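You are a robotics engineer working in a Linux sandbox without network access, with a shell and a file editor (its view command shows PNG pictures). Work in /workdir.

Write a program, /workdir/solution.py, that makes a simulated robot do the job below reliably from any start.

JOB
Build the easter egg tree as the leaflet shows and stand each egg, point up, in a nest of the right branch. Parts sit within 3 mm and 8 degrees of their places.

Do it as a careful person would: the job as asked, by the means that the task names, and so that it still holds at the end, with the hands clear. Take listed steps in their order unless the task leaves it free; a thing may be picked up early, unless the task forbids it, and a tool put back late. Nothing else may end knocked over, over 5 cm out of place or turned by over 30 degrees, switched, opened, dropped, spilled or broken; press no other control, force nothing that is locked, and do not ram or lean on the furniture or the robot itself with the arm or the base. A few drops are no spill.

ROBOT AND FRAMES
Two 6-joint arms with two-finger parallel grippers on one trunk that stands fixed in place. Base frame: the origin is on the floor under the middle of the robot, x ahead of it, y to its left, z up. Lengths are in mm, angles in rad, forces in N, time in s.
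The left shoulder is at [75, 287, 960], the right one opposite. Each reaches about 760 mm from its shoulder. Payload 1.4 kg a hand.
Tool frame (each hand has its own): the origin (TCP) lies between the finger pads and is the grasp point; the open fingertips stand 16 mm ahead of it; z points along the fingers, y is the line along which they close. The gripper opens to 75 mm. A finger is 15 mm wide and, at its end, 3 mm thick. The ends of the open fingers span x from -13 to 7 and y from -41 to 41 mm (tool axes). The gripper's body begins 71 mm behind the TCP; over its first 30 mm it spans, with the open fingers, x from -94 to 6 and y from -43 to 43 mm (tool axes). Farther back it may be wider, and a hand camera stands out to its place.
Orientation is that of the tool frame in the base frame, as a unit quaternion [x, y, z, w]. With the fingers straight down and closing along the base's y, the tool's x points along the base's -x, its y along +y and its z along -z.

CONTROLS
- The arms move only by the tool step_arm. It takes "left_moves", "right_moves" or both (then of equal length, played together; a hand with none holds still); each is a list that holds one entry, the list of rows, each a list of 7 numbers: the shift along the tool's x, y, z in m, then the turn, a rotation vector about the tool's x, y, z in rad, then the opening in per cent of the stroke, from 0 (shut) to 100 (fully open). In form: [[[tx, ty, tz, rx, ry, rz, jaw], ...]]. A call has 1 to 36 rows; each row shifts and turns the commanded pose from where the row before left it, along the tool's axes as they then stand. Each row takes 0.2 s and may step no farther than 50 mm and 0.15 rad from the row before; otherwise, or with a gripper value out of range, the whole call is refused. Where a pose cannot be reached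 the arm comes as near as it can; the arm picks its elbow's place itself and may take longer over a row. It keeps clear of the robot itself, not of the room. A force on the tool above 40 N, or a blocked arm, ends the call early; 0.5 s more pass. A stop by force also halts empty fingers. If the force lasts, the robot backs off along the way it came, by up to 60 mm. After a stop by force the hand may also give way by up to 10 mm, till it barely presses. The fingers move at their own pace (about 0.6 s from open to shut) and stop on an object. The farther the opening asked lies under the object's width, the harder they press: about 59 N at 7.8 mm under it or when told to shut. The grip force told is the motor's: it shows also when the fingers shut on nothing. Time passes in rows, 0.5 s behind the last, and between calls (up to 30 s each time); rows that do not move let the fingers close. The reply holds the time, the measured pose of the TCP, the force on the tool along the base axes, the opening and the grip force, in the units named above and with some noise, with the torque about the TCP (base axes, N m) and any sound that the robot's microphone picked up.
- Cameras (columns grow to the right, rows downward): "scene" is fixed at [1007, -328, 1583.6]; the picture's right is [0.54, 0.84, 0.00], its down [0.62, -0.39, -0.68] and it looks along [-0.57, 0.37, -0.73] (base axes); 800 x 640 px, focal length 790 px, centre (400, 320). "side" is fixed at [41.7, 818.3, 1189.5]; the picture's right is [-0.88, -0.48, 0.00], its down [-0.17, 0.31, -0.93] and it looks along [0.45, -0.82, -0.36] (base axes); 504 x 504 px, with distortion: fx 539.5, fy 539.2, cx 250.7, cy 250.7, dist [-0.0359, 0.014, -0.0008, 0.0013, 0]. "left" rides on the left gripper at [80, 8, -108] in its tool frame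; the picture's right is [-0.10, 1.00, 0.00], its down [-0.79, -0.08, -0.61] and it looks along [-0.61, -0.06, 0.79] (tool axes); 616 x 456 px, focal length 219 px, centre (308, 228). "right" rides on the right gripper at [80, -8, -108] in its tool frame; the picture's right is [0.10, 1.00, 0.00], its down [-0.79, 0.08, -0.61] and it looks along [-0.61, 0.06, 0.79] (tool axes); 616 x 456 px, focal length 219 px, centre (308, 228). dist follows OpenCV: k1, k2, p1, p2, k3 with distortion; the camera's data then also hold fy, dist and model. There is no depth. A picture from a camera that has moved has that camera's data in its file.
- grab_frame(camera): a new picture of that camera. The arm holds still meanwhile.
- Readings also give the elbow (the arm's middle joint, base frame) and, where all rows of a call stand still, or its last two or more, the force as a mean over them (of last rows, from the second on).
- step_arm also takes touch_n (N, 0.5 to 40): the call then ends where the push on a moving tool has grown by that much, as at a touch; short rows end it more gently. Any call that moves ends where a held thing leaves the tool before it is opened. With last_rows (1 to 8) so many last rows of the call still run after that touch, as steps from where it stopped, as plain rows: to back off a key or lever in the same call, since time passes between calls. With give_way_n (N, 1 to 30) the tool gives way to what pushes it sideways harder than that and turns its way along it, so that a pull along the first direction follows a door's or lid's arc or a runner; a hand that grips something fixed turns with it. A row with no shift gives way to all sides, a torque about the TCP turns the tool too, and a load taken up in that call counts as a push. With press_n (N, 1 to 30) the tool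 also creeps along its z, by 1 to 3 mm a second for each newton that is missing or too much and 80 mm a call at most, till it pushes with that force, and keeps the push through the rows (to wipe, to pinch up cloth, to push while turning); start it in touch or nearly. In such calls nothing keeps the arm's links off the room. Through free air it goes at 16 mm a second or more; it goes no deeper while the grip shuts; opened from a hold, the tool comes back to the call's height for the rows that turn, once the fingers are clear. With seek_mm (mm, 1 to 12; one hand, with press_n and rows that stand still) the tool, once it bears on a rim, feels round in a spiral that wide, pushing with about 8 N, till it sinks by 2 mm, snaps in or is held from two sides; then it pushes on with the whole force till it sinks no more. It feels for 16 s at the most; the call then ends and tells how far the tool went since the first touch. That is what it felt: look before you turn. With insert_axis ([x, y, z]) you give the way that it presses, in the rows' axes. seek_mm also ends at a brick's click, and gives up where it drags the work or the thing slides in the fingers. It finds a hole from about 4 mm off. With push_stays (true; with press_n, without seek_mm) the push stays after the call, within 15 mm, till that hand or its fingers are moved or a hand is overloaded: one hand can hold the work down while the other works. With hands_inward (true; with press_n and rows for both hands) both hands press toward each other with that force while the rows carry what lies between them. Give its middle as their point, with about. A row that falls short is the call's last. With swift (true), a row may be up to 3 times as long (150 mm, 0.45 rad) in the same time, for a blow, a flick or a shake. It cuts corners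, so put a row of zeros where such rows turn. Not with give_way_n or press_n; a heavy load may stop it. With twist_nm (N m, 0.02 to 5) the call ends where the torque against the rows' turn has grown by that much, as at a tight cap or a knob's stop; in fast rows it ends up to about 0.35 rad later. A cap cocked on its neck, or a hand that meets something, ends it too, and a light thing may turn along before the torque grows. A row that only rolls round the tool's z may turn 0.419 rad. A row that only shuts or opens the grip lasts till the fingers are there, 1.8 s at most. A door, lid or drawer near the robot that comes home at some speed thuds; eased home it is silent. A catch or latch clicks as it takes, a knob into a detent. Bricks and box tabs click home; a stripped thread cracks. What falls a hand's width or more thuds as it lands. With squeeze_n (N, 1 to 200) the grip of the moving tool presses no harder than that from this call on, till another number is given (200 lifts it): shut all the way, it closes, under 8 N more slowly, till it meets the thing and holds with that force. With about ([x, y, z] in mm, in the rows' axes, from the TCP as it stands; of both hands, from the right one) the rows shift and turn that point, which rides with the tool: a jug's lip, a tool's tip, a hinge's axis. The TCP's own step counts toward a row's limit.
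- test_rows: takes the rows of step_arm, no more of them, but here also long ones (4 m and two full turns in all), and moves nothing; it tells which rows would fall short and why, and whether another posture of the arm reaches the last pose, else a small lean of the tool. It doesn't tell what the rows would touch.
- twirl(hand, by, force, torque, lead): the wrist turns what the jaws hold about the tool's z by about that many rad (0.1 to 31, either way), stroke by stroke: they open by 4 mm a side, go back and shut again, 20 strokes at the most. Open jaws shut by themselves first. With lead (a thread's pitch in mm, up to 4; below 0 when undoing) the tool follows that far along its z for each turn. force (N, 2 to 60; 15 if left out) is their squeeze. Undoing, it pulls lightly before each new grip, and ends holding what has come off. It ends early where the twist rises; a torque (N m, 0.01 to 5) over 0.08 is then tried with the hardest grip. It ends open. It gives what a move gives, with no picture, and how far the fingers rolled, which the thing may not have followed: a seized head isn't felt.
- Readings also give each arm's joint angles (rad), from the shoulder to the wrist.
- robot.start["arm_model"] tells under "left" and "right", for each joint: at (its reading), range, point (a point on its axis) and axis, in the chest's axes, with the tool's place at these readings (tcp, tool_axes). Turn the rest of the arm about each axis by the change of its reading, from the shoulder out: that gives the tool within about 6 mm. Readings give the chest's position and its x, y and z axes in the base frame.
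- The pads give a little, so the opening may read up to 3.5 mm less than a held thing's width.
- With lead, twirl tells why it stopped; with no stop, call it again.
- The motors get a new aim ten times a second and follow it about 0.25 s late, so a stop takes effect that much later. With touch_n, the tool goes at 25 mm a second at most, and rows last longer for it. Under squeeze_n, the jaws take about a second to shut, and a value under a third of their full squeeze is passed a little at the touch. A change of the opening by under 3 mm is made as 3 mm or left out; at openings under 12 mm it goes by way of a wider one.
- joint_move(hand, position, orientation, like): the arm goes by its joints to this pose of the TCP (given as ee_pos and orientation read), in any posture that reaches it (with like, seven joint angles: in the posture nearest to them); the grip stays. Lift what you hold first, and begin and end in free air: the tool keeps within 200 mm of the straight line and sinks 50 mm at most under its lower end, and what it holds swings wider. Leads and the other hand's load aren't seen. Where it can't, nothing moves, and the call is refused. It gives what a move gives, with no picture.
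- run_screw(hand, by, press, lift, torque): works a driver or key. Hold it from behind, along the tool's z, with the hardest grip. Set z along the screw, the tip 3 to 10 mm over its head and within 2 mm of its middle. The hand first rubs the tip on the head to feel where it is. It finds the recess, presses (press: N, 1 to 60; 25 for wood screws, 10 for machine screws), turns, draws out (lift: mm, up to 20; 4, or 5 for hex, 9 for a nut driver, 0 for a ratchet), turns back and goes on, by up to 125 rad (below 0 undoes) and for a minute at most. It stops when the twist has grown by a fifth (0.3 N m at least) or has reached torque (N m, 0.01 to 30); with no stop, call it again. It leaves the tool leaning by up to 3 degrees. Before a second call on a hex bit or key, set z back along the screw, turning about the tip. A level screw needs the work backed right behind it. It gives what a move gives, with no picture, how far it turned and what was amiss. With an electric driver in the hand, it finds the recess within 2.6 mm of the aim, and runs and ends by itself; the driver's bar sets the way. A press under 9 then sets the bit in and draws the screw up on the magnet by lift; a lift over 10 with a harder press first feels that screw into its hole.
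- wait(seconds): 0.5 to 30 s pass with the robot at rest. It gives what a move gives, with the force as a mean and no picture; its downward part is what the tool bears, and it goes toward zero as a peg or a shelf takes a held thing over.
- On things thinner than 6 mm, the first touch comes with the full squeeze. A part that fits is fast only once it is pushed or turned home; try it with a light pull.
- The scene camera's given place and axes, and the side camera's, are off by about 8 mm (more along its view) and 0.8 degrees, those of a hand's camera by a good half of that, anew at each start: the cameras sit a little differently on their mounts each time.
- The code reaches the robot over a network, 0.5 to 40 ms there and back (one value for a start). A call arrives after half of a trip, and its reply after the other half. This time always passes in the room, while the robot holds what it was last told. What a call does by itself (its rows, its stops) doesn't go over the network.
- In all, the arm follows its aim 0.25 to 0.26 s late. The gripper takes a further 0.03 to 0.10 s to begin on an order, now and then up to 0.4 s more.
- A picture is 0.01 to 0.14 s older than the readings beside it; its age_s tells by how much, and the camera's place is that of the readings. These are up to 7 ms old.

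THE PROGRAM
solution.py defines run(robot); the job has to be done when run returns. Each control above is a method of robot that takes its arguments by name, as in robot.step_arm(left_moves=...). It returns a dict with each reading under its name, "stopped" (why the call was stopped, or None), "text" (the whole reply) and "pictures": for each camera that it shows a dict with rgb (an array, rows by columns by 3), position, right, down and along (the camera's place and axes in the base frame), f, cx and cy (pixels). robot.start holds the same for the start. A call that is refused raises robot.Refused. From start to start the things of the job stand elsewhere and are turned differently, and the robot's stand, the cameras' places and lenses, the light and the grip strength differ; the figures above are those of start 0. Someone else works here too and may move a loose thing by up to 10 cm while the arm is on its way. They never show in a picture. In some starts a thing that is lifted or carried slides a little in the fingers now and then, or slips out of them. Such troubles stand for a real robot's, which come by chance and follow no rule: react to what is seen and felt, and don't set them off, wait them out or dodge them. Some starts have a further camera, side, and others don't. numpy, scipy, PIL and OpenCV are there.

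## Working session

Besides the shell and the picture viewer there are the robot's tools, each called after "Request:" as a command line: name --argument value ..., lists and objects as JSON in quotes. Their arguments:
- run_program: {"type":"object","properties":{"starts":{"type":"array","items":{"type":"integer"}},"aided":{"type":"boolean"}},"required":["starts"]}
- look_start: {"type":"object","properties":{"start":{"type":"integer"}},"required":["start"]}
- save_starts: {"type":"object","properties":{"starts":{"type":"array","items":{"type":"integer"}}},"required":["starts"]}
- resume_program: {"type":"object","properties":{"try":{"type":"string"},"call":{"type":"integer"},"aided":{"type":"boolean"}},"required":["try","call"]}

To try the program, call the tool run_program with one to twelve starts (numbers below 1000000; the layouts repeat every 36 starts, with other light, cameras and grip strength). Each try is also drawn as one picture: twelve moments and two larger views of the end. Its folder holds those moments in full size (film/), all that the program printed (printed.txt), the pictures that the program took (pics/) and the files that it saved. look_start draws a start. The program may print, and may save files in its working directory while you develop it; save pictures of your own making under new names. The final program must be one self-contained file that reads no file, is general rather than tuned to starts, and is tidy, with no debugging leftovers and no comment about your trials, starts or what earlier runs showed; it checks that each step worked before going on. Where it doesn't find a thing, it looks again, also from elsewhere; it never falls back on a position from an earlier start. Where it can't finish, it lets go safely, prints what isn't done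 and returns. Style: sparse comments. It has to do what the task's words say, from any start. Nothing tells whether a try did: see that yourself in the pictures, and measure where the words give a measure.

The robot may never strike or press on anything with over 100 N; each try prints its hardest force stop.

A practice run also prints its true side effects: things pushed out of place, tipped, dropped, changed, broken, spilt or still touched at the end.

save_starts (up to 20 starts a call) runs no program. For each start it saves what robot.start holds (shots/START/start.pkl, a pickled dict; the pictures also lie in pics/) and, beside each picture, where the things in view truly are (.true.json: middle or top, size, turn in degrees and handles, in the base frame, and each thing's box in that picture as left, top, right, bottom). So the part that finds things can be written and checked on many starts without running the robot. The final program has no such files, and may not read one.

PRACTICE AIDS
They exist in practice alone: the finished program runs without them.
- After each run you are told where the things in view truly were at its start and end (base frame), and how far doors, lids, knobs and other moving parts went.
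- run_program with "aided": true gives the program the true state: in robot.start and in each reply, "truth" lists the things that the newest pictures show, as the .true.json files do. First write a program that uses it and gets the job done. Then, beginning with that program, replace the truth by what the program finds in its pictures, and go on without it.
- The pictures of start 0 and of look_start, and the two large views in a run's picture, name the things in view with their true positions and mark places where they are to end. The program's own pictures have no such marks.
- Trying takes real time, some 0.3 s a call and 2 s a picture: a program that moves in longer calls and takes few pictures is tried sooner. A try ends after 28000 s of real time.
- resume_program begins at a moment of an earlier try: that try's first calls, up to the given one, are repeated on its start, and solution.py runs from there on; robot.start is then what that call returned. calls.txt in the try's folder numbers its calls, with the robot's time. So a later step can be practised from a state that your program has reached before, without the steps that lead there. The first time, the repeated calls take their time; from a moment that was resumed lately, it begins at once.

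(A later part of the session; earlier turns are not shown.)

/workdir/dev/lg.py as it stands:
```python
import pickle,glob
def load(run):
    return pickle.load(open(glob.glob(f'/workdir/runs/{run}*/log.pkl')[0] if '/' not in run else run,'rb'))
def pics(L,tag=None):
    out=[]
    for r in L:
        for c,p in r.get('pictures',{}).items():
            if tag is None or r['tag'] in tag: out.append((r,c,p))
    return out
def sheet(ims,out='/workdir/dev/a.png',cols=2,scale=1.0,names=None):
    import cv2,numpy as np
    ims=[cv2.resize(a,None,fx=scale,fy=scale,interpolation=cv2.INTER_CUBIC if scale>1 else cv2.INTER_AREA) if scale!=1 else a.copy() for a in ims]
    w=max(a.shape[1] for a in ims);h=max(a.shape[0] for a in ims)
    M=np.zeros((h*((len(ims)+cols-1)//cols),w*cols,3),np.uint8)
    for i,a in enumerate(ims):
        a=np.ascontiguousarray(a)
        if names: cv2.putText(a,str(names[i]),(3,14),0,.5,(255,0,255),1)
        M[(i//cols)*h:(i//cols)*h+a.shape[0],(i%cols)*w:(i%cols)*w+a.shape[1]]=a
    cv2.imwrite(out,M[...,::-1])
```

```bash
cd /workdir && cat dev/hooks.py build.sh && cat dev/v2.py && cat dev/dry.py
```

```text
# ---------------- dev hooks
import pickle as _pk, time as _tm, traceback as _tb
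_LOG = open('log.txt', 'w'); _SN = []; _J = [None]; _N = [0, 0]
np.set_printoptions(precision=1, suppress=True, linewidth=220)
def dbg(*a):
    print('[%d %.0fs]' % (_N[0], _T[0]), *a, file=_LOG, flush=True)
_T = [0.0]; _TRUTH = [None]
class _Rob:
    def __init__(s, r): s.r = r; s.start = r.start; s.Refused = r.Refused
    def __getattr__(s, n):
        f = getattr(s.r, n)
        def g(**k):
            _N[0] += 1
            out = f(**k)
            _T[0] = out.get('time', _T[0])
            if n == 'grab_frame': _N[1] += 1; _TRUTH[0] = out.get('truth')
            if out.get('stopped') or 'sound' in out.get('text', '').lower(): dbg('REPLY', n, out.get('stopped'), [l for l in out['text'].split('\n') if 'sound' in l.lower()])
            return out
        return g
def _state(job):
    bodies = [job.board] + job.parts + [a.hand for a in job.arms] + [a.eye for a in job.arms]
    return dict(bodies=[(getattr(b, 'kind', 'eye'), b.local.copy(), b.cov.copy(), bodies.index(b.parent) if b.parent in bodies else None) for b in bodies],
                tree=[bodies.index(p) for p in job.tree], sites={bodies.index(p): (bodies.index(x.base), x.local, x.depth, x.ways) for p, x in job.sites.items() if p in bodies and x.base in bodies}, rings=list(job.rings), call=_N[0], pic=_N[1],
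                arms=[{k: (v.copy() if hasattr(v, 'copy') else v) for k, v in vars(a).items() if k not in ('robot', 'eye', 'hand', 'held')} | dict(held=bodies.index(a.held) if a.held in bodies else None, reply={k: v for k, v in a.reply.items() if k not in ('pictures', 'arm_model', 'truth')}) for a in job.arms])
def _wrap(cls, name, after=None, before=None):
    f = getattr(cls, name)
    def g(s, *a, **k):
        t = _tm.process_time(); b = before(s, *a, **k) if before else None
        out = f(s, *a, **k)
        if after: after(s, out, b, _tm.process_time() - t, *a, **k)
        return out
    setattr(cls, name, g)
def _pp(T): return '%s lean %.1f hd %.1f' % (T[:3, 3], lean(T) / DEG, heading(T) / DEG)
def _short(k): return ''.join(w[0] for w in k.split()) if ' ' in k else k[:2]
_SEEN = [None]; _refine = refine
def refine(*a):
    _SEEN[0] = _refine(*a); return _SEEN[0]
_fw = fit_widely
def fit_widely(views, things, thing, *a):
    T = thing.T; s = _fw(views, things, thing, *a); d = twist(inv(T) @ thing.T)
    dbg('  wide', thing.kind, 'share %.2f' % s, d[:3], d[3:] / DEG); return s
def _look_b(s, arms):
    _SN.append(dict(before=_state(s), arms=[a.name for a in arms])); return [a.eye.T for a in arms], [a.held.local if a.held else None for a in arms]
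def _look_a(s, seen, b, t, arms):
    _SN[-1]['after'] = _state(s)
    d = [twist(inv(e) @ a.eye.T) for e, a in zip(b[0], arms)]
    hd = ['held %s %s' % (twist(inv(h) @ a.held.local)[:3], twist(inv(h) @ a.held.local)[3:] / DEG) for h, a in zip(b[1], arms) if h is not None and a.held]
    seen = _SEEN[0]
    dbg('look#%d' % (len(_SN) - 1), *['%s %.1fmm %.1fdeg' % (a.name[0], np.linalg.norm(x[:3]), np.linalg.norm(x[3:]) / DEG) for a, x in zip(arms, d)], *hd,
        ' '.join('%s:%d/%.0f' % (_short(k.kind), v[0], v[1] * 100) for k, v in seen.items() if v[0] > 15 and (v[1] < 0.6 or k.parent in [a.eye for a in arms] and k.kind != 'hand')), '%.1fs' % t)
_wrap(Job, 'look', _look_a, _look_b)
def _search_a(s, out, b, t, *a):
    dbg('search %.1fs' % t, 'missing', s.missing(), '; '.join('%s %s' % (_short(p.kind), _pp(inv(s.board.T) @ p.T)) for p in s.parts if p not in b))
_wrap(Job, 'search', _search_a, lambda s, *a: list(s.parts))
_wrap(Job, 'survey', lambda s, *a: (dbg('board', _pp(s.board.T), 'hands', [twist(a.mount @ a.hand.local)[:3] for a in s.arms]), _SN.append(dict(after=_state(s), arms=['left', 'right']))))
def _plan_a(s, m, b, t, part, site):
    dbg('plan %.1fs' % t, part.kind, _pp(part.T), 'cost %.1f' % m.cost, *([m.arm.name, 'to', m.site.base.kind, m.end[:3, 3], 'tilt %.0f roll %.0f' % (np.arcsin(m.grasp.T[2, 0]) / DEG, m.grasp.roll / DEG)] if np.isfinite(m.cost) else []))
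_wrap(Job, 'plan', _plan_a)
_wrap(Job, 'entry_miss', lambda s, o, b, t, arm, tip: dbg('  miss %.2f h %.1f' % o[:2], np.round((arm.held.T[:3, 3] - o[2] * o[1] - tip[:3, 3])[:2], 2).tolist()) if _tb.extract_stack()[-3].line.startswith(('if self.entry',)) else None)
def _force(a): return np.array(a.reply[a.name + '_contact_force'])
_wrap(Arm, 'line', lambda s, o, b, t, T, *a, **k: dbg('  line', s.name[0], 'err', (s.hand.T - T)[:3, 3], 'F', _force(s)))
_wrap(Arm, 'hit', lambda s, o, b, t, T, *a, **k: dbg('  hit', s.name[0], 'err', (s.hand.T - T)[:3, 3]))
_wrap(Arm, 'dip', lambda s, o, b, t, *a: dbg('  dip', s.name[0], 'moved', (s.hand.T - b)[:3, 3], 'F', _force(s)), lambda s, *a: s.hand.T)
_wrap(Arm, 'grip', lambda s, o, b, t, *a: dbg('  grip', s.name[0], a, s.opening, s.reply[s.name + '_gripper_force']))
_wrap(Job, 'watch', lambda s, o, b, t, arm, target, *a, **k: dbg('watch %.1fs' % t, arm.name, o, 'eye-target', arm.eye.T[:3, 3] - target))
_wrap(Job, 'travel', lambda s, o, b, t, arm, q, *a, **k: dbg('travel %.1fs' % t, arm.name, 'err', (arm.tool(arm.q) - arm.tool(q))[:3, 3]))
_wrap(Job, 'forget', None, lambda s, p: dbg('FORGET', p.kind, _pp(p.T)))
_wrap(Job, 'put', lambda s, o, b, t, arm, site: dbg('PUT', b.kind, 'on', site.base.kind, _pp(inv(site.at()) @ b.T), 'holds', site.holds(b), '| tree leans', np.array([lean(p.T) / DEG for p in s.tree[2:]])), lambda s, arm, site: arm.held)
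_wrap(Job, '__init__', lambda s, *a: _J.__setitem__(0, s))
_print = print
def print(*a, **k):
    if 'file' not in k: dbg('>>', *a)
    _print(*a, **k)
_run = run
def run(robot):
    try:
        _run(_Rob(robot))
    except Exception:
        dbg(_tb.format_exc()); _print('CRASH', _tb.format_exc()[-300:])
    finally:
        if _J[0]: _SN.append(dict(after=_state(_J[0]), arms=[]))
        _pk.dump(_SN, open('snaps.pkl', 'wb'))
#!/bin/bash
cd /workdir
cat src/a_geom.py src/b_shapes.py src/c_vision.py src/d_arm.py src/e_plan.py src/f_job.py > dev/clean.py
if [ "$1" = final ]; then cp dev/clean.py solution.py; else cat dev/clean.py dev/hooks.py $1 > solution.py; fi
python3 -m py_compile solution.py && wc -l dev/clean.py
import pickle,json,sys,time,glob,os
for _f in ('a_geom','b_shapes','c_vision','d_arm','e_plan','f_job'): exec(compile(open(f'/workdir/src/{_f}.py').read(),_f,'exec'))
sys.path.insert(0,'/workdir/dev')
from lg import sheet
np.set_printoptions(precision=2,suppress=True,linewidth=200)
def rundir(r): return glob.glob(f'/workdir/runs/{r}')[0]
def picture(run,call,cam):
    f=sorted((x for x in glob.glob(f'{rundir(run)}/pics/*.png') if '/000_' not in x),key=lambda x:int(os.path.basename(x).split('_')[0]))[call-1][:-4];assert cam in f[-6:],f;p=json.load(open(f+'.json'));p['rgb']=cv2.imread(f+'.png')[...,::-1].copy();return p
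class Replay:
    class Refused(Exception): pass
    def __init__(s,run,call): s.run,s.call=run,call
    def grab_frame(s,camera):
        s.call+=1;return {'pictures':{camera:picture(s.run,s.call,camera)}}
_snaps={}
def snaps(run):
    if run not in _snaps: _snaps[run]=pickle.load(open(rundir(run)+'/snaps.pkl','rb'))
    return _snaps[run]
def restore(run,k,which='after'):
    sn=snaps(run)[k];st=sn[which];job=Job.__new__(Job);B=[]
    for kind,local,cov,par in st['bodies']:
        b=Body(local) if kind=='eye' else Thing(kind,local,np.ones(6));b.local,b.cov=local.copy(),cov.copy();B.append(b)
    for b,x in zip(B,st['bodies']): b.parent=B[x[3]] if x[3] is not None else None
    job.board,job.parts,job.tree,job.rings=B[0],B[1:-4],[B[i] for i in st['tree']],list(st['rings']);job.arms=[];job.table,job.leaflet,job.platform,job.layer=surroundings(job.board);job.leads=[];job.sites={B[i]:Site(B[x[0]],x[1],x[2],x[3],[]) for i,x in st.get("sites",{}).items()}
    for b,c in zip(B,st.get('checked',[])): b.checked=c
    for k_,v in st.get('job',{}).items(): setattr(job,k_,v)
    job.robot=Replay(run,sn['before']['pic'] if 'before' in sn else st['pic']-2)
    for i,d in enumerate(st['arms']):
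        a=Arm.__new__(Arm);vars(a).update({k:(v.copy() if hasattr(v,'copy') else v) for k,v in d.items()});a.hand,a.eye=B[-4+i],B[-2+i];a.held=B[d['held']] if d['held'] is not None else None;a.hand.solids=hand_shape(a.opening);a.robot=job.robot;job.arms.append(a)
    return job,[a for n in sn['arms'] for a in job.arms if a.name==n]
def overlay(view,things,centre=None,half=60,size=500,draw=True,gamma=1):
    H,W=view.raw.shape[:2]
    if centre is None: s=size/W*1.0;o=np.zeros(2);wh=(size,int(H*s))
    else: s=size/2/half;o=view.project(np.array(centre,float))-half;wh=(size,size)
    a=cv2.warpAffine(view.raw,np.array([[s,0,-o[0]*s],[0,s,-o[1]*s]]),wh,flags=cv2.INTER_CUBIC if s>1 else cv2.INTER_AREA)
    if gamma!=1: a=np.uint8(255*(a/255.)**gamma)
    if draw:
        m=view.outline(things,things)
        for p in (m.u-o)*s: cv2.circle(a,tuple(map(int,np.round(p*8))),10 if s>2 else 5,(255,0,255) if s<=2 else (0,255,255),-1,cv2.LINE_AA,3)
    return a
def views_of(job,arms):
    out=[]
    for a in arms:
        p=job.robot.grab_frame(a.name)['pictures'][a.name];v=View(p,a.eye);v.raw=p['rgb'];out.append(v)
    return out
# kinematic dry run with perfect sight
import sys,os,pickle,json,glob,time
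os.makedirs('/tmp/dry%d'%os.getpid(),exist_ok=True);os.chdir('/tmp/dry%d'%os.getpid())
exec(compile(open('/workdir/dev/clean.py').read(),'/workdir/dev/clean.py','exec'))
np.set_printoptions(precision=1,suppress=True,linewidth=200)
def kind_of(n): return n.replace(' easter','').replace('pale work ','').replace('egg tree ','').replace('wooden ','')
def true_pose(o):
    k=kind_of(o['name']);c=np.array(o['centre'])
    if o['tilt']<5: return upright([c[0],c[1],752],0 if k=='board' else (o['yaw']+90*(k=='bird'))*DEG)
    R=turn(2,o['yaw']*DEG)@(turn(1,np.pi/2)@turn(2,.3) if k!='bird' else turn(0,99*DEG))
    if k=='trunk piece' and c[1]>-200 and c[0]<400 and R[0,2]>0: R=turn(2,np.pi)@R
    P=np.concatenate([s.points for s in SHAPES[k]])@R.T
    return pose(c-(P.min(0)+P.max(0))/2,R)
class Mock:
    class Refused(Exception): pass
    def __init__(s,st):
        s.start=pickle.load(open(f'/workdir/shots/{st}/start.pkl','rb'));tr={}
        for f in glob.glob(f'/workdir/shots/{st}/pics/*.true.json'):
            for o in json.load(open(f))['things']: tr[tuple(o['centre'])]=o
        s.tr=list(tr.values());s.t=0;s.calls=0;s.pics=0
class Dry(Job):
    def survey(s):
        for o in s.robot.tr:
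            k=kind_of(o['name'])
            if k=='board': s.board.local=true_pose(o)
            elif k in SHAPES: s.parts.append(Thing(k,true_pose(o),np.ones(6)))
        f=s.loose('foot')[0];s.tree=[f,Thing('peg',upright(f.T[:3,3]),np.ones(6),f)];s.parts.append(s.tree[1])
        for a in s.arms: a.follow([a.home])
    def look(s,arms):
        s.robot.pics+=len(arms);return {t:1 for t in s.things}
    def plan(s,part,site):
        m=Job.plan(s,part,site);m.goal=site;return m
    def search(s,arms):
        s.parts+=s.leads;s.leads=[]
    def forget(s,p):
        T=p.T;Job.forget(s,p);p.local=T
    def pick(s,part,m,least):
        W[0]=m.grasp.width
        if VERB or m.cost>12: LOG.append('%s %s c%.0f%s t%.0f r%.0f'%(part.kind.split()[0],m.arm.name[0],m.cost,'*'*(m.site is not m.goal),np.arcsin(m.grasp.T[2,0])/DEG,m.grasp.roll/DEG))
        N[0]+=1
        Job.pick(s,part,m,least)
    def watch(s,arm,t,*a,**k):
        o=Job.watch(s,arm,t,*a,**k);d=np.linalg.norm(arm.eye.T[:3,3]-t)
        if not o or d>300: LOG.append('watch %s %.0f'%(o,d))
        return o
def fit_spin(*a): pass
W=[0];N=[0];VERB=os.environ.get('V')
def send(s,aims,rest,**o):
    n=0
    for aim in aims:
        w=twist(inv(forward(s.q))@forward(aim));n+=int(max(np.linalg.norm(w[:3])/48,np.linalg.norm(w[3:])/.145))+1
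        s.q=np.clip(s.q,aim-s.lag[1],aim-s.lag[0])
    s.robot.t+=.2*(n+rest)+.5;s.robot.calls+=1
    s.opening=s.jaw if s.jaw else W[0];s.predict()
Arm.send=send
def print(*a):
    if 'placed' not in a: LOG.append('!'+' '.join(map(str,a)))
    if sum(l[0]=='!' for l in LOG)>2: raise KeyError('many')
if __name__=='__main__':
  for st in map(int,sys.argv[1:]):
    LOG=[];N[0]=0;t0=time.time();rb=Mock(st);j=Dry(rb)
    try: j.build();j.withdraw()
    except (Mishap,KeyError) as e: LOG.append('FAIL '+str(e))
    sys.stdout.write('%d: picks %d sim %.0fs pics %d cpu %.0fs | %s\n'%(st,N[0],rb.t,rb.pics,time.time()-t0,' | '.join(LOG)));sys.stdout.flush()
```

```bash
cd /workdir && cat dev/t34.py dev/t31.py; ls dev runs | head -150; df -h /workdir | tail -1
```

```text
exec(open('/workdir/dev/v2.py').read())
def truth(s):
    T={}
    for f in glob.glob(f'/workdir/shots/{s}/pics/*.true.json'):
        d=json.load(open(f));d=d if isinstance(d,list) else d.get('things',d)
        for t in d: T[(t['name'],tuple(t['centre']))]=t
    return list(T.values())
def cases():
    for s,n in {0:50,3:60,13:20,15:50,27:16,8:16,6:36,20:60}.items():
        run=f'009_start{s}';tr=truth(s);bc=next(t['centre'] for t in tr if 'board' in t['name']);last={};spin={}
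        for k in range(1,n):
            if 'before' not in snaps(run)[k]: continue
            job,arms=restore(run,k);vs=None
            for p in job.parts:
                if p.kind!='trunk piece' or p in job.tree: continue
                a=next((a for a in arms if a.held is p),None);pos=apply(inv(job.board.T),p.T[:3,3])[:2]+bc[:2]
                t=next((t for t in tr if 'trunk' in t['name'] and t['tilt']<5 and np.linalg.norm(pos-t['centre'][:2])<8),None)
                if t and abs(p.T[2,3]-752)<4:
                    want=t['yaw']*DEG+heading(job.board.T)
                    if a: spin[a.name]=inv(a.hand.T)@upright(p.T[:3,3],want)
                elif a and a.name in spin: want=heading(a.hand.T@spin[a.name])
                else: continue
                use=a or arms[0];key=(use.name,bool(a),tuple(t['centre']) if t else 0)
                if key in last and np.linalg.norm(use.q-last[key])<0.03: continue
                last[key]=use.q
                if vs is None:
                    vs=views_of(job,arms)
                    for b,v in zip(arms,vs): v.balance(job.things,b.tone)
                far=min(np.linalg.norm(v.eye.T[:3,3]-apply(p.T,UP*48)) if v.inside(v.project(apply(p.T,UP*48)),10) else 999 for v in vs)
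                if far<260: yield s,k,job,vs,p,want,far,bool(a)
if __name__=='__main__':
  import pickle
  out=[]
  for s,k,job,vs,p,want,far,held in cases():
    T=p.T;row=[]
    for th in np.arange(-45,45,3):
        p.put(T@upright((0,0,0),want-heading(T)+th*DEG),np.ones(6),p.parent);sc=0
        for v in vs:
            m=v.outline(job.things,[p]);kk=m.local[:,2]>TRUNK_TOP+1;u,n=m.u[kk],m.n[kk]
            if not len(u): continue
            t=n@[[0,1],[-1,0]];g=lambda d:sum(cv2.remap(v.rgb,np.float32(u+n*d+t*j)[None],None,cv2.INTER_LINEAR)[0] for j in(-1.5,-.5,.5,1.5))/4
            e=np.max([np.linalg.norm(np.log(g(d+.7)+8)-np.log(g(d-.7)+8),axis=1) for d in(-.5,0,.5)],0)
            sc+=(e/(e+0.12)-0.3).sum()
        row.append(sc)
    row=np.array(row);b=row.argmax();away=abs(wrap(np.arange(-45,45,3)-(b*3-45),90))>12
    print(s,k,'held' if held else '    ','far %.0f'%far,'was %.0f'%(wrap(heading(T)-want,np.pi/2)/DEG),'best',b*3-45,'score %.1f second %.1f min %.1f'%(row[b],row[away].max(),row.min()),flush=True)
exec(open('/workdir/dev/v2.py').read())
def apron(board):
    t=Thing('fixture',np.eye(4),np.ones(6));t.parent,t.solids=board,[Solid(box((-185,185),(-410,410),(-14,-12)),'table',UNSEEN)];return t
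rng=np.random.default_rng(1)
GOOD={0:62,3:110,13:20,15:100,27:120,8:8}
res=[]
for s,n in GOOD.items():
    run=f'009_start{s}';last={}
    for k in range(1,n):
        if 'before' not in snaps(run)[k]: continue
        job,arms=restore(run,k);new=[a for a in arms if a.name not in last or np.linalg.norm(a.q-last[a.name])>0.4]
        if not new: continue
        for a,v in zip(arms,views_of(job,arms)):
            if a not in new: continue
            last[a.name]=a.q;v.balance(job.things,a.tone);T=a.eye.T.copy();hand=a.hand.T
            scene=[t for t in job.things if t is not a.hand and t is not a.held]+[apron(job.board)]
            d0=v.discord(*v.samples(scene,0),np.zeros((1,6)))[0]
            D=np.diag(np.r_[0.015,0.02,0.02,0.05,0.04,0.04,[0.012]*6,np.repeat([8,0.012,3.5,0.008],3)]**2);a.predict();cov=a.H@D@a.H.T*0.35
            out=[]
            for _ in range(2):
                a.eye.local=T@screw(rng.multivariate_normal(np.zeros(6),cov));e0=np.linalg.norm((a.hand.T-hand)[:3,3]);t=time.process_time()
                v.align(scene,cov*2);t=time.process_time()-t;e1=np.linalg.norm((a.hand.T-hand)[:3,3])
                a.eye.cov=cov;refine([v],job.things,[a.eye],(10,6,3),[job.board]+[p for p in job.parts if p is not a.held]);e2=np.linalg.norm((a.hand.T-hand)[:3,3])
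                d=v.discord(*v.samples(scene,0),np.zeros((1,6)))[0]
                out.append('%.0f>%.1f>%.1f d%.2f'%(e0,e1,e2,d));res.append((e0,e1,e2,d0,t))
            if max(r[2] for r in res[-2:])>2 or d0>0.15: print(s,k,a.name,'d0 %.2f'%d0,out,flush=True)
            a.eye.local=T
res=np.array(res);print(len(res),np.percentile(res,[50,90,99],axis=0),(res[:,2]>2).mean())
dev:
a.png
a.txt
b.png
b1.py
b_shapes_param.py
base0.py
base1.py
cal.py
cams.pkl
cams0.pkl
cams1.pkl
cams2.pkl
clean.py
col.npy
d1.py
d2.py
d3.py
d4.py
dry.py
dry.txt
dryall.sh
expA.py
fk.py
hooks.py
kin.py
leaf.png
lg.py
list.py
m_scene0.png
m_scene1.png
m_scene2.png
mkres.py
mont.py
px.pkl
res.py
s1.py
s2.py
s3.py
s4.py
t1.py
t10.py
t10.txt
t11.py
t12.py
t13.py
t14.py
t15.py
t16.py
t16a.txt
t17.py
t18.py
t19.py
t2.py
t20.py
t21.py
t22.py
t23.py
t24.py
t25.py
t3.py
t30.py
t31.py
t32.py
t33.py
t34.py
t4.py
t5.py
t6.py
t7.py
t7.txt
t8.py
t9.py
v0.py
v1.py
v2.py

runs:
003_start0
004_start13
004_start2
004_start27
004_start4
005_start0
005_start1
005_start3
005_start6
006_start0
007_start0
008_start0
009_start0
009_start13
009_start15
009_start20
009_start27
009_start3
009_start6
009_start8
010_start27
/dev/vda        252G  3.4G   78G   5% /
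```

View /workdir/start0/pics/000_scene.png

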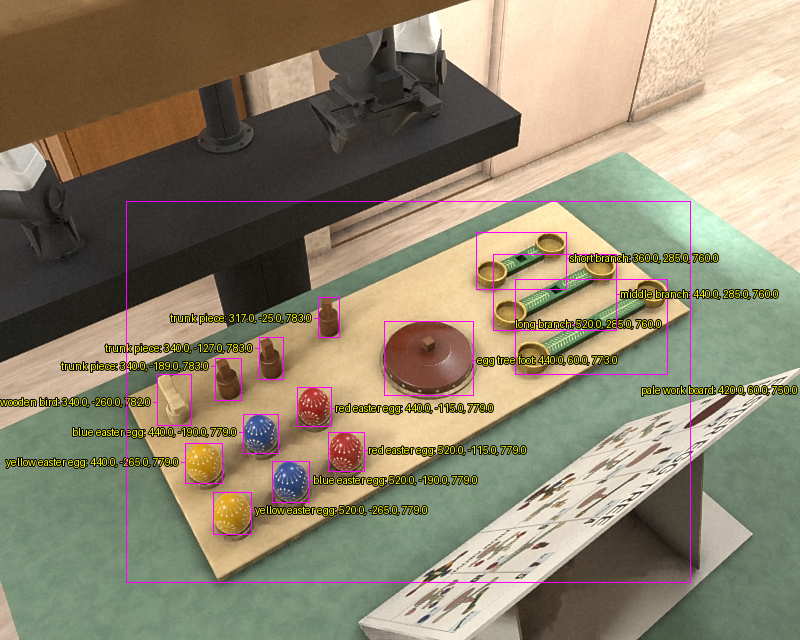

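```bash
cd /workdir && cat runs/009_start*/log.txt | grep '>>' | sed 's/^\[[^]]*\] //' | cut -c1-70 | sort | uniq -c | sort -rn | head -20; grep -h -B6 'cannot reach' runs/009_start*/log.txt | cut -c1-170 | head -40; cat dev/dryall.sh
```

```text
     22 >> the bird is not to be found
     12 >> no hold takes the long branch to its place
     10 >> no hold takes the trunk piece to its place
      9 >> no hold takes the bird to its place
      7 >> the trunk piece is not where it was
      5 >> the long branch is not where it was
      4 >> the trunk piece does not go on to the peg
      3 >> the bird is not where it was
      2 >> the long branch does not go on to the peg
      2 >> Not done: the long branch is not in its place. Not on the tree: lon
      2 >> Not done: the bird is not in its place. Not on the tree: red egg, r
      1 >> the trunk piece is turned otherwise than it seemed
      1 >> the trunk piece is held awkwardly
      1 >> the right arm stopped: stopped in row 6 (right hand): the held thin
      1 >> the right arm cannot reach
      1 >> the long branch is held awkwardly
      1 >> the left arm stopped: stopped in row 3 (left hand): the force on th
      1 >> the left arm stopped: left hand out of reach, approached as far as 
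      1 >> no hold on the trunk piece
      1 >> no hold on the bird
[179 317s] look#46 r 0.3mm 0.0deg ye:70/30 tp:138/41 bi:72/50 0.3s
[180 320s]   hit r err [-2.4 15.4 -1.6]
[181 320s] look#47 r 0.3mm 0.1deg ye:68/47 tp:139/38 0.3s
[182 322s]   hit r err [ 0.8 13.9 -2.2]
[183 324s]   grip r (0,) 27.4 19.6
[184 324s] look#48 r 0.3mm 0.1deg held [ 0.1 -0.2  0.3] [-0.5 -0.   0.1] ye:70/40 tp:120/45 0.2s
[184 324s] >> the right arm cannot reach
#!/bin/bash
cd /workdir; export OMP_NUM_THREADS=1
echo "$@" | tr ' ' '\n' | xargs -P2 -I{} sh -c 'timeout 500 python3 dev/dry.py {} 2>&1 || echo {}: TIMEOUT' > dev/dry.txt
```

```bash
cd /workdir && sed -n 1,75p runs/009_start15/log.txt | cut -c1-190
```

```text
[4 3s] search 9.8s missing ['bird'] fo [19.1  0.9  0.3] lean 2.3 hd -1.2; pe [19.6  0.1  0.2] lean 0.2 hd 1.0; lb [100.2 224.9   0.2] lean 1.2 hd 89.9; mb [ 20.3 225.1   0. ] lean 1.0 hd 89.
[4 3s] board [369.7 163.2 752. ] lean 0.0 hd 0.6 hands [array([ 0.6, -0.1,  0.6]), array([-0.6,  1.1,  5.6])]
[5 19s] watch 0.4s right True eye-target [ -28.3 -165.2  126. ]
[6 19s] look#1 r 6.6mm 1.5deg  0.3s
[6 19s] search 0.4s missing [] bi [ -79.9 -320.7    0.3] lean 0.3 hd 1.0
[6 19s] plan 0.7s trunk piece [242.4  77.8 752.2] lean 0.5 hd -10.3 cost 2.0 left to peg [389.2 163.5 778.2] tilt 20 roll 0
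[6 19s] plan 0.6s trunk piece [291.3 -25.6 751.6] lean 0.0 hd -4.5 cost 1.3 left to peg [389.2 163.5 778.2] tilt 0 roll 0
[6 19s] plan 0.7s trunk piece [292.1 -86.8 751.9] lean 0.5 hd -1.6 cost 1.4 left to peg [389.2 163.5 778.2] tilt -10 roll 0
[8 31s] travel 0.3s left err [-1.8  0.4  1.1]
[9 31s] look#2 l 3.2mm 0.8deg fo:16/31 bi:165/50 0.4s
[10 33s]   line l err [1.4 0.5 1.5] F [-0.3 -0.1  2.4]
[11 33s] look#3 l 0.6mm 0.1deg bi:72/53 0.4s
[12 36s]   grip l (0,) 27.1 16.1
[13 36s] look#4 l 0.4mm 0.0deg held [0.  0.2 0.1] [ 0.2 -0.3 -1.3]  0.4s
[14 38s]   line l err [-1.   0.9 -1.1] F [ 0.3  0.  -3. ]
[15 41s] travel 0.2s left err [-1.3  2.3 -0.9]
[16 49s] watch 0.5s right True eye-target [  84.7 -222.8  128.5]
[18 49s] look#5 l 1.4mm 0.2deg r 2.8mm 0.4deg held [-0.3 -0.3  0.7] [ 0.2 -0.3  2.6] tp:198/80 ha:68/49 0.6s
[19 51s]   line l err [-2.3  1.2 -2.3] F [-3.7  0.9 -0.4]
[21 51s] look#6 l 1.2mm 0.2deg r 0.1mm 0.0deg held [0. 0. 0.] [ 0.  -0.   0.3] tp:199/83 0.6s
[22 54s]   hit l err [ 1.4 -0.   1.6]
[22 54s]   miss 0.87 h 5.1 [0.87, 0.09]
[23 56s]   hit l err [ 0.8 -0.   0.6]
[23 56s]   miss 0.56 h 4.1 [0.56, 0.06]
[25 56s] look#7 l 0.2mm 0.1deg r 0.2mm 0.0deg held [-0.  -0.  -0.1] [-0.   0.1  0.2] tp:203/82 0.6s
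[25 56s]   miss 0.49 h 3.9 [0.49, -0.28]
[26 58s]   dip l moved [-2.4  0.9 -6.2] F [-3.4  1.2  3.4]
[26 58s]   miss 0.60 h -2.2 [0.6, -0.05]
[27 59s]   line l err [ 0.1 -0.  -0.1] F [ 4.  -0.6 -1.6]
[27 59s]   miss 3.72 h -7.1 [3.72, -1.01]
[27 59s]   miss 3.72 h -7.1 [3.72, -1.01]
[29 59s] look#8 l 0.1mm 0.1deg r 0.1mm 0.0deg held [ 0.2  0.2 -0.4] [-0.  -0.   0.1] tp:212/80 0.6s
[29 59s]   miss 4.08 h -7.4 [4.08, -0.8]
[30 61s]   line l err [ 0.3 -0.3  0.6] F [0.2 0.4 2.9]
[32 61s] look#9 l 0.5mm 0.0deg r 0.1mm 0.0deg held [-0.2 -0.1  0.1] [0.  0.1 0. ] tp:221/80 0.6s
[33 63s]   grip l (37.1,) 37.0 0.0
[34 64s]   line l err [-0.6  0.7 -0.4] F [ 0.3  0.1 -3.3]
[36 64s] look#10 l 0.8mm 0.1deg r 0.1mm 0.0deg ha:72/60 0.6s
[36 64s] PUT trunk piece on peg [-0.4  0.2 -0.1] lean 0.7 hd -0.9 holds True | tree leans []
[36 64s] plan 0.1s long branch [468.2 389.  752.1] lean 1.1 hd 90.5 cost 0.5 left to trunk piece [389.2 162.8 811.9] tilt -10 roll 0
[37 69s] travel 0.1s left err [1.  0.3 1.6]
[38 69s] look#11 l 1.8mm 0.1deg  0.3s
[39 71s]   line l err [ 1.1 -1.1  1.9] F [ 0.6 -0.9  2.2]
[40 71s] look#12 l 0.2mm 0.1deg  0.3s
[41 74s]   grip l (0,) 24.8 16.6
[42 74s] look#13 l 0.2mm 0.0deg held [-0.2 -0.1  0. ] [0.5 0.2 0.1]  0.3s
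[43 76s]   line l err [-1.5 -0.8 -2.8] F [-0.6 -0.3 -3. ]
[46 94s] travel 0.7s left err [0.8 0.2 1.8]
[47 99s] watch 0.8s right True eye-target [-223.2 -142.5  126.1]
[49 99s] look#14 l 1.9mm 0.4deg r 2.9mm 0.3deg held [ 0.  -0.1 -0.1] [-0.4 -0.1  0. ] lb:502/86 mb:26/58 0.5s
[50 101s]   line l err [ 0.  -0.4 -2. ] F [1.1 0.4 0.9]
[52 101s] look#15 l 0.5mm 0.1deg r 0.2mm 0.0deg held [ 0.  -0.   0.1] [-0.3 -0.1  0. ] lb:504/84 0.5s
[53 103s]   hit l err [-1.  -0.5 -1.9]
[53 103s]   miss 0.76 h 1.6 [-0.59, -0.77]
[54 105s]   hit l err [-0.2 -0.5 -0.3]
[54 105s]   miss 0.44 h 3.2 [-0.17, -0.45]
[56 105s] look#16 l 0.4mm 0.1deg r 0.3mm 0.0deg held [-0.   0.   0.1] [-0.  0.  0.] lb:498/88 0.6s
[56 105s]   miss 0.26 h 3.2 [-0.24, -0.27]
[57 107s]   dip l moved [-2.7  0.7 -8.5] F [-3.4  1.5  0.3]
[57 107s]   miss 0.67 h -5.3 [-0.55, -0.69]
[57 107s]   miss 0.67 h -5.3 [-0.55, -0.69]
[57 107s]   miss 0.67 h -5.3 [-0.55, -0.69]
[59 107s] look#17 l 0.5mm 0.1deg r 0.2mm 0.0deg held [-0.1  0.1  0.6] [ 0.1 -0.1  0. ] lb:492/81 0.6s
[59 107s]   miss 1.01 h -4.4 [-0.05, -1.02]
[60 110s]   line l err [-0.1 -1.   1.6] F [ 1.  -0.5  4. ]
[62 110s] look#18 l 0.3mm 0.1deg r 0.1mm 0.0deg held [ 0.  -0.  -0.1] [-0. -0.  0.] lb:465/85 0.6s
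[63 111s]   grip l (34.8,) 34.6 0.1
[64 113s]   line l err [ 0.5 -0.1  0.3] F [-0.5  0.5 -2.9]
[66 113s] look#19 l 0.4mm 0.1deg r 0.1mm 0.0deg mb:26/54 0.6s
[66 113s] PUT long branch on trunk piece [-0.4  0.   1.7] lean 0.7 hd 179.5 holds True | tree leans [0.3]
[66 113s] plan 0.7s trunk piece [242.2  76.6 752.3] lean 0.2 hd -11.6 cost 2.0 left to trunk piece [389.3 163.7 823.9] tilt 20 roll 0
[66 113s] plan 0.6s trunk piece [292.7 -86.9 751.7] lean 0.2 hd 0.4 cost 1.4 left to trunk piece [389.3 163.7 823.9] tilt 0 roll 0
[68 127s] travel 0.6s left err [ 1.  -1.1  4.5]
[69 127s] look#20 l 1.3mm 0.2deg  0.4s
[70 129s]   line l err [-0.7  0.5  1.4] F [-1.   0.5  1.4]
```

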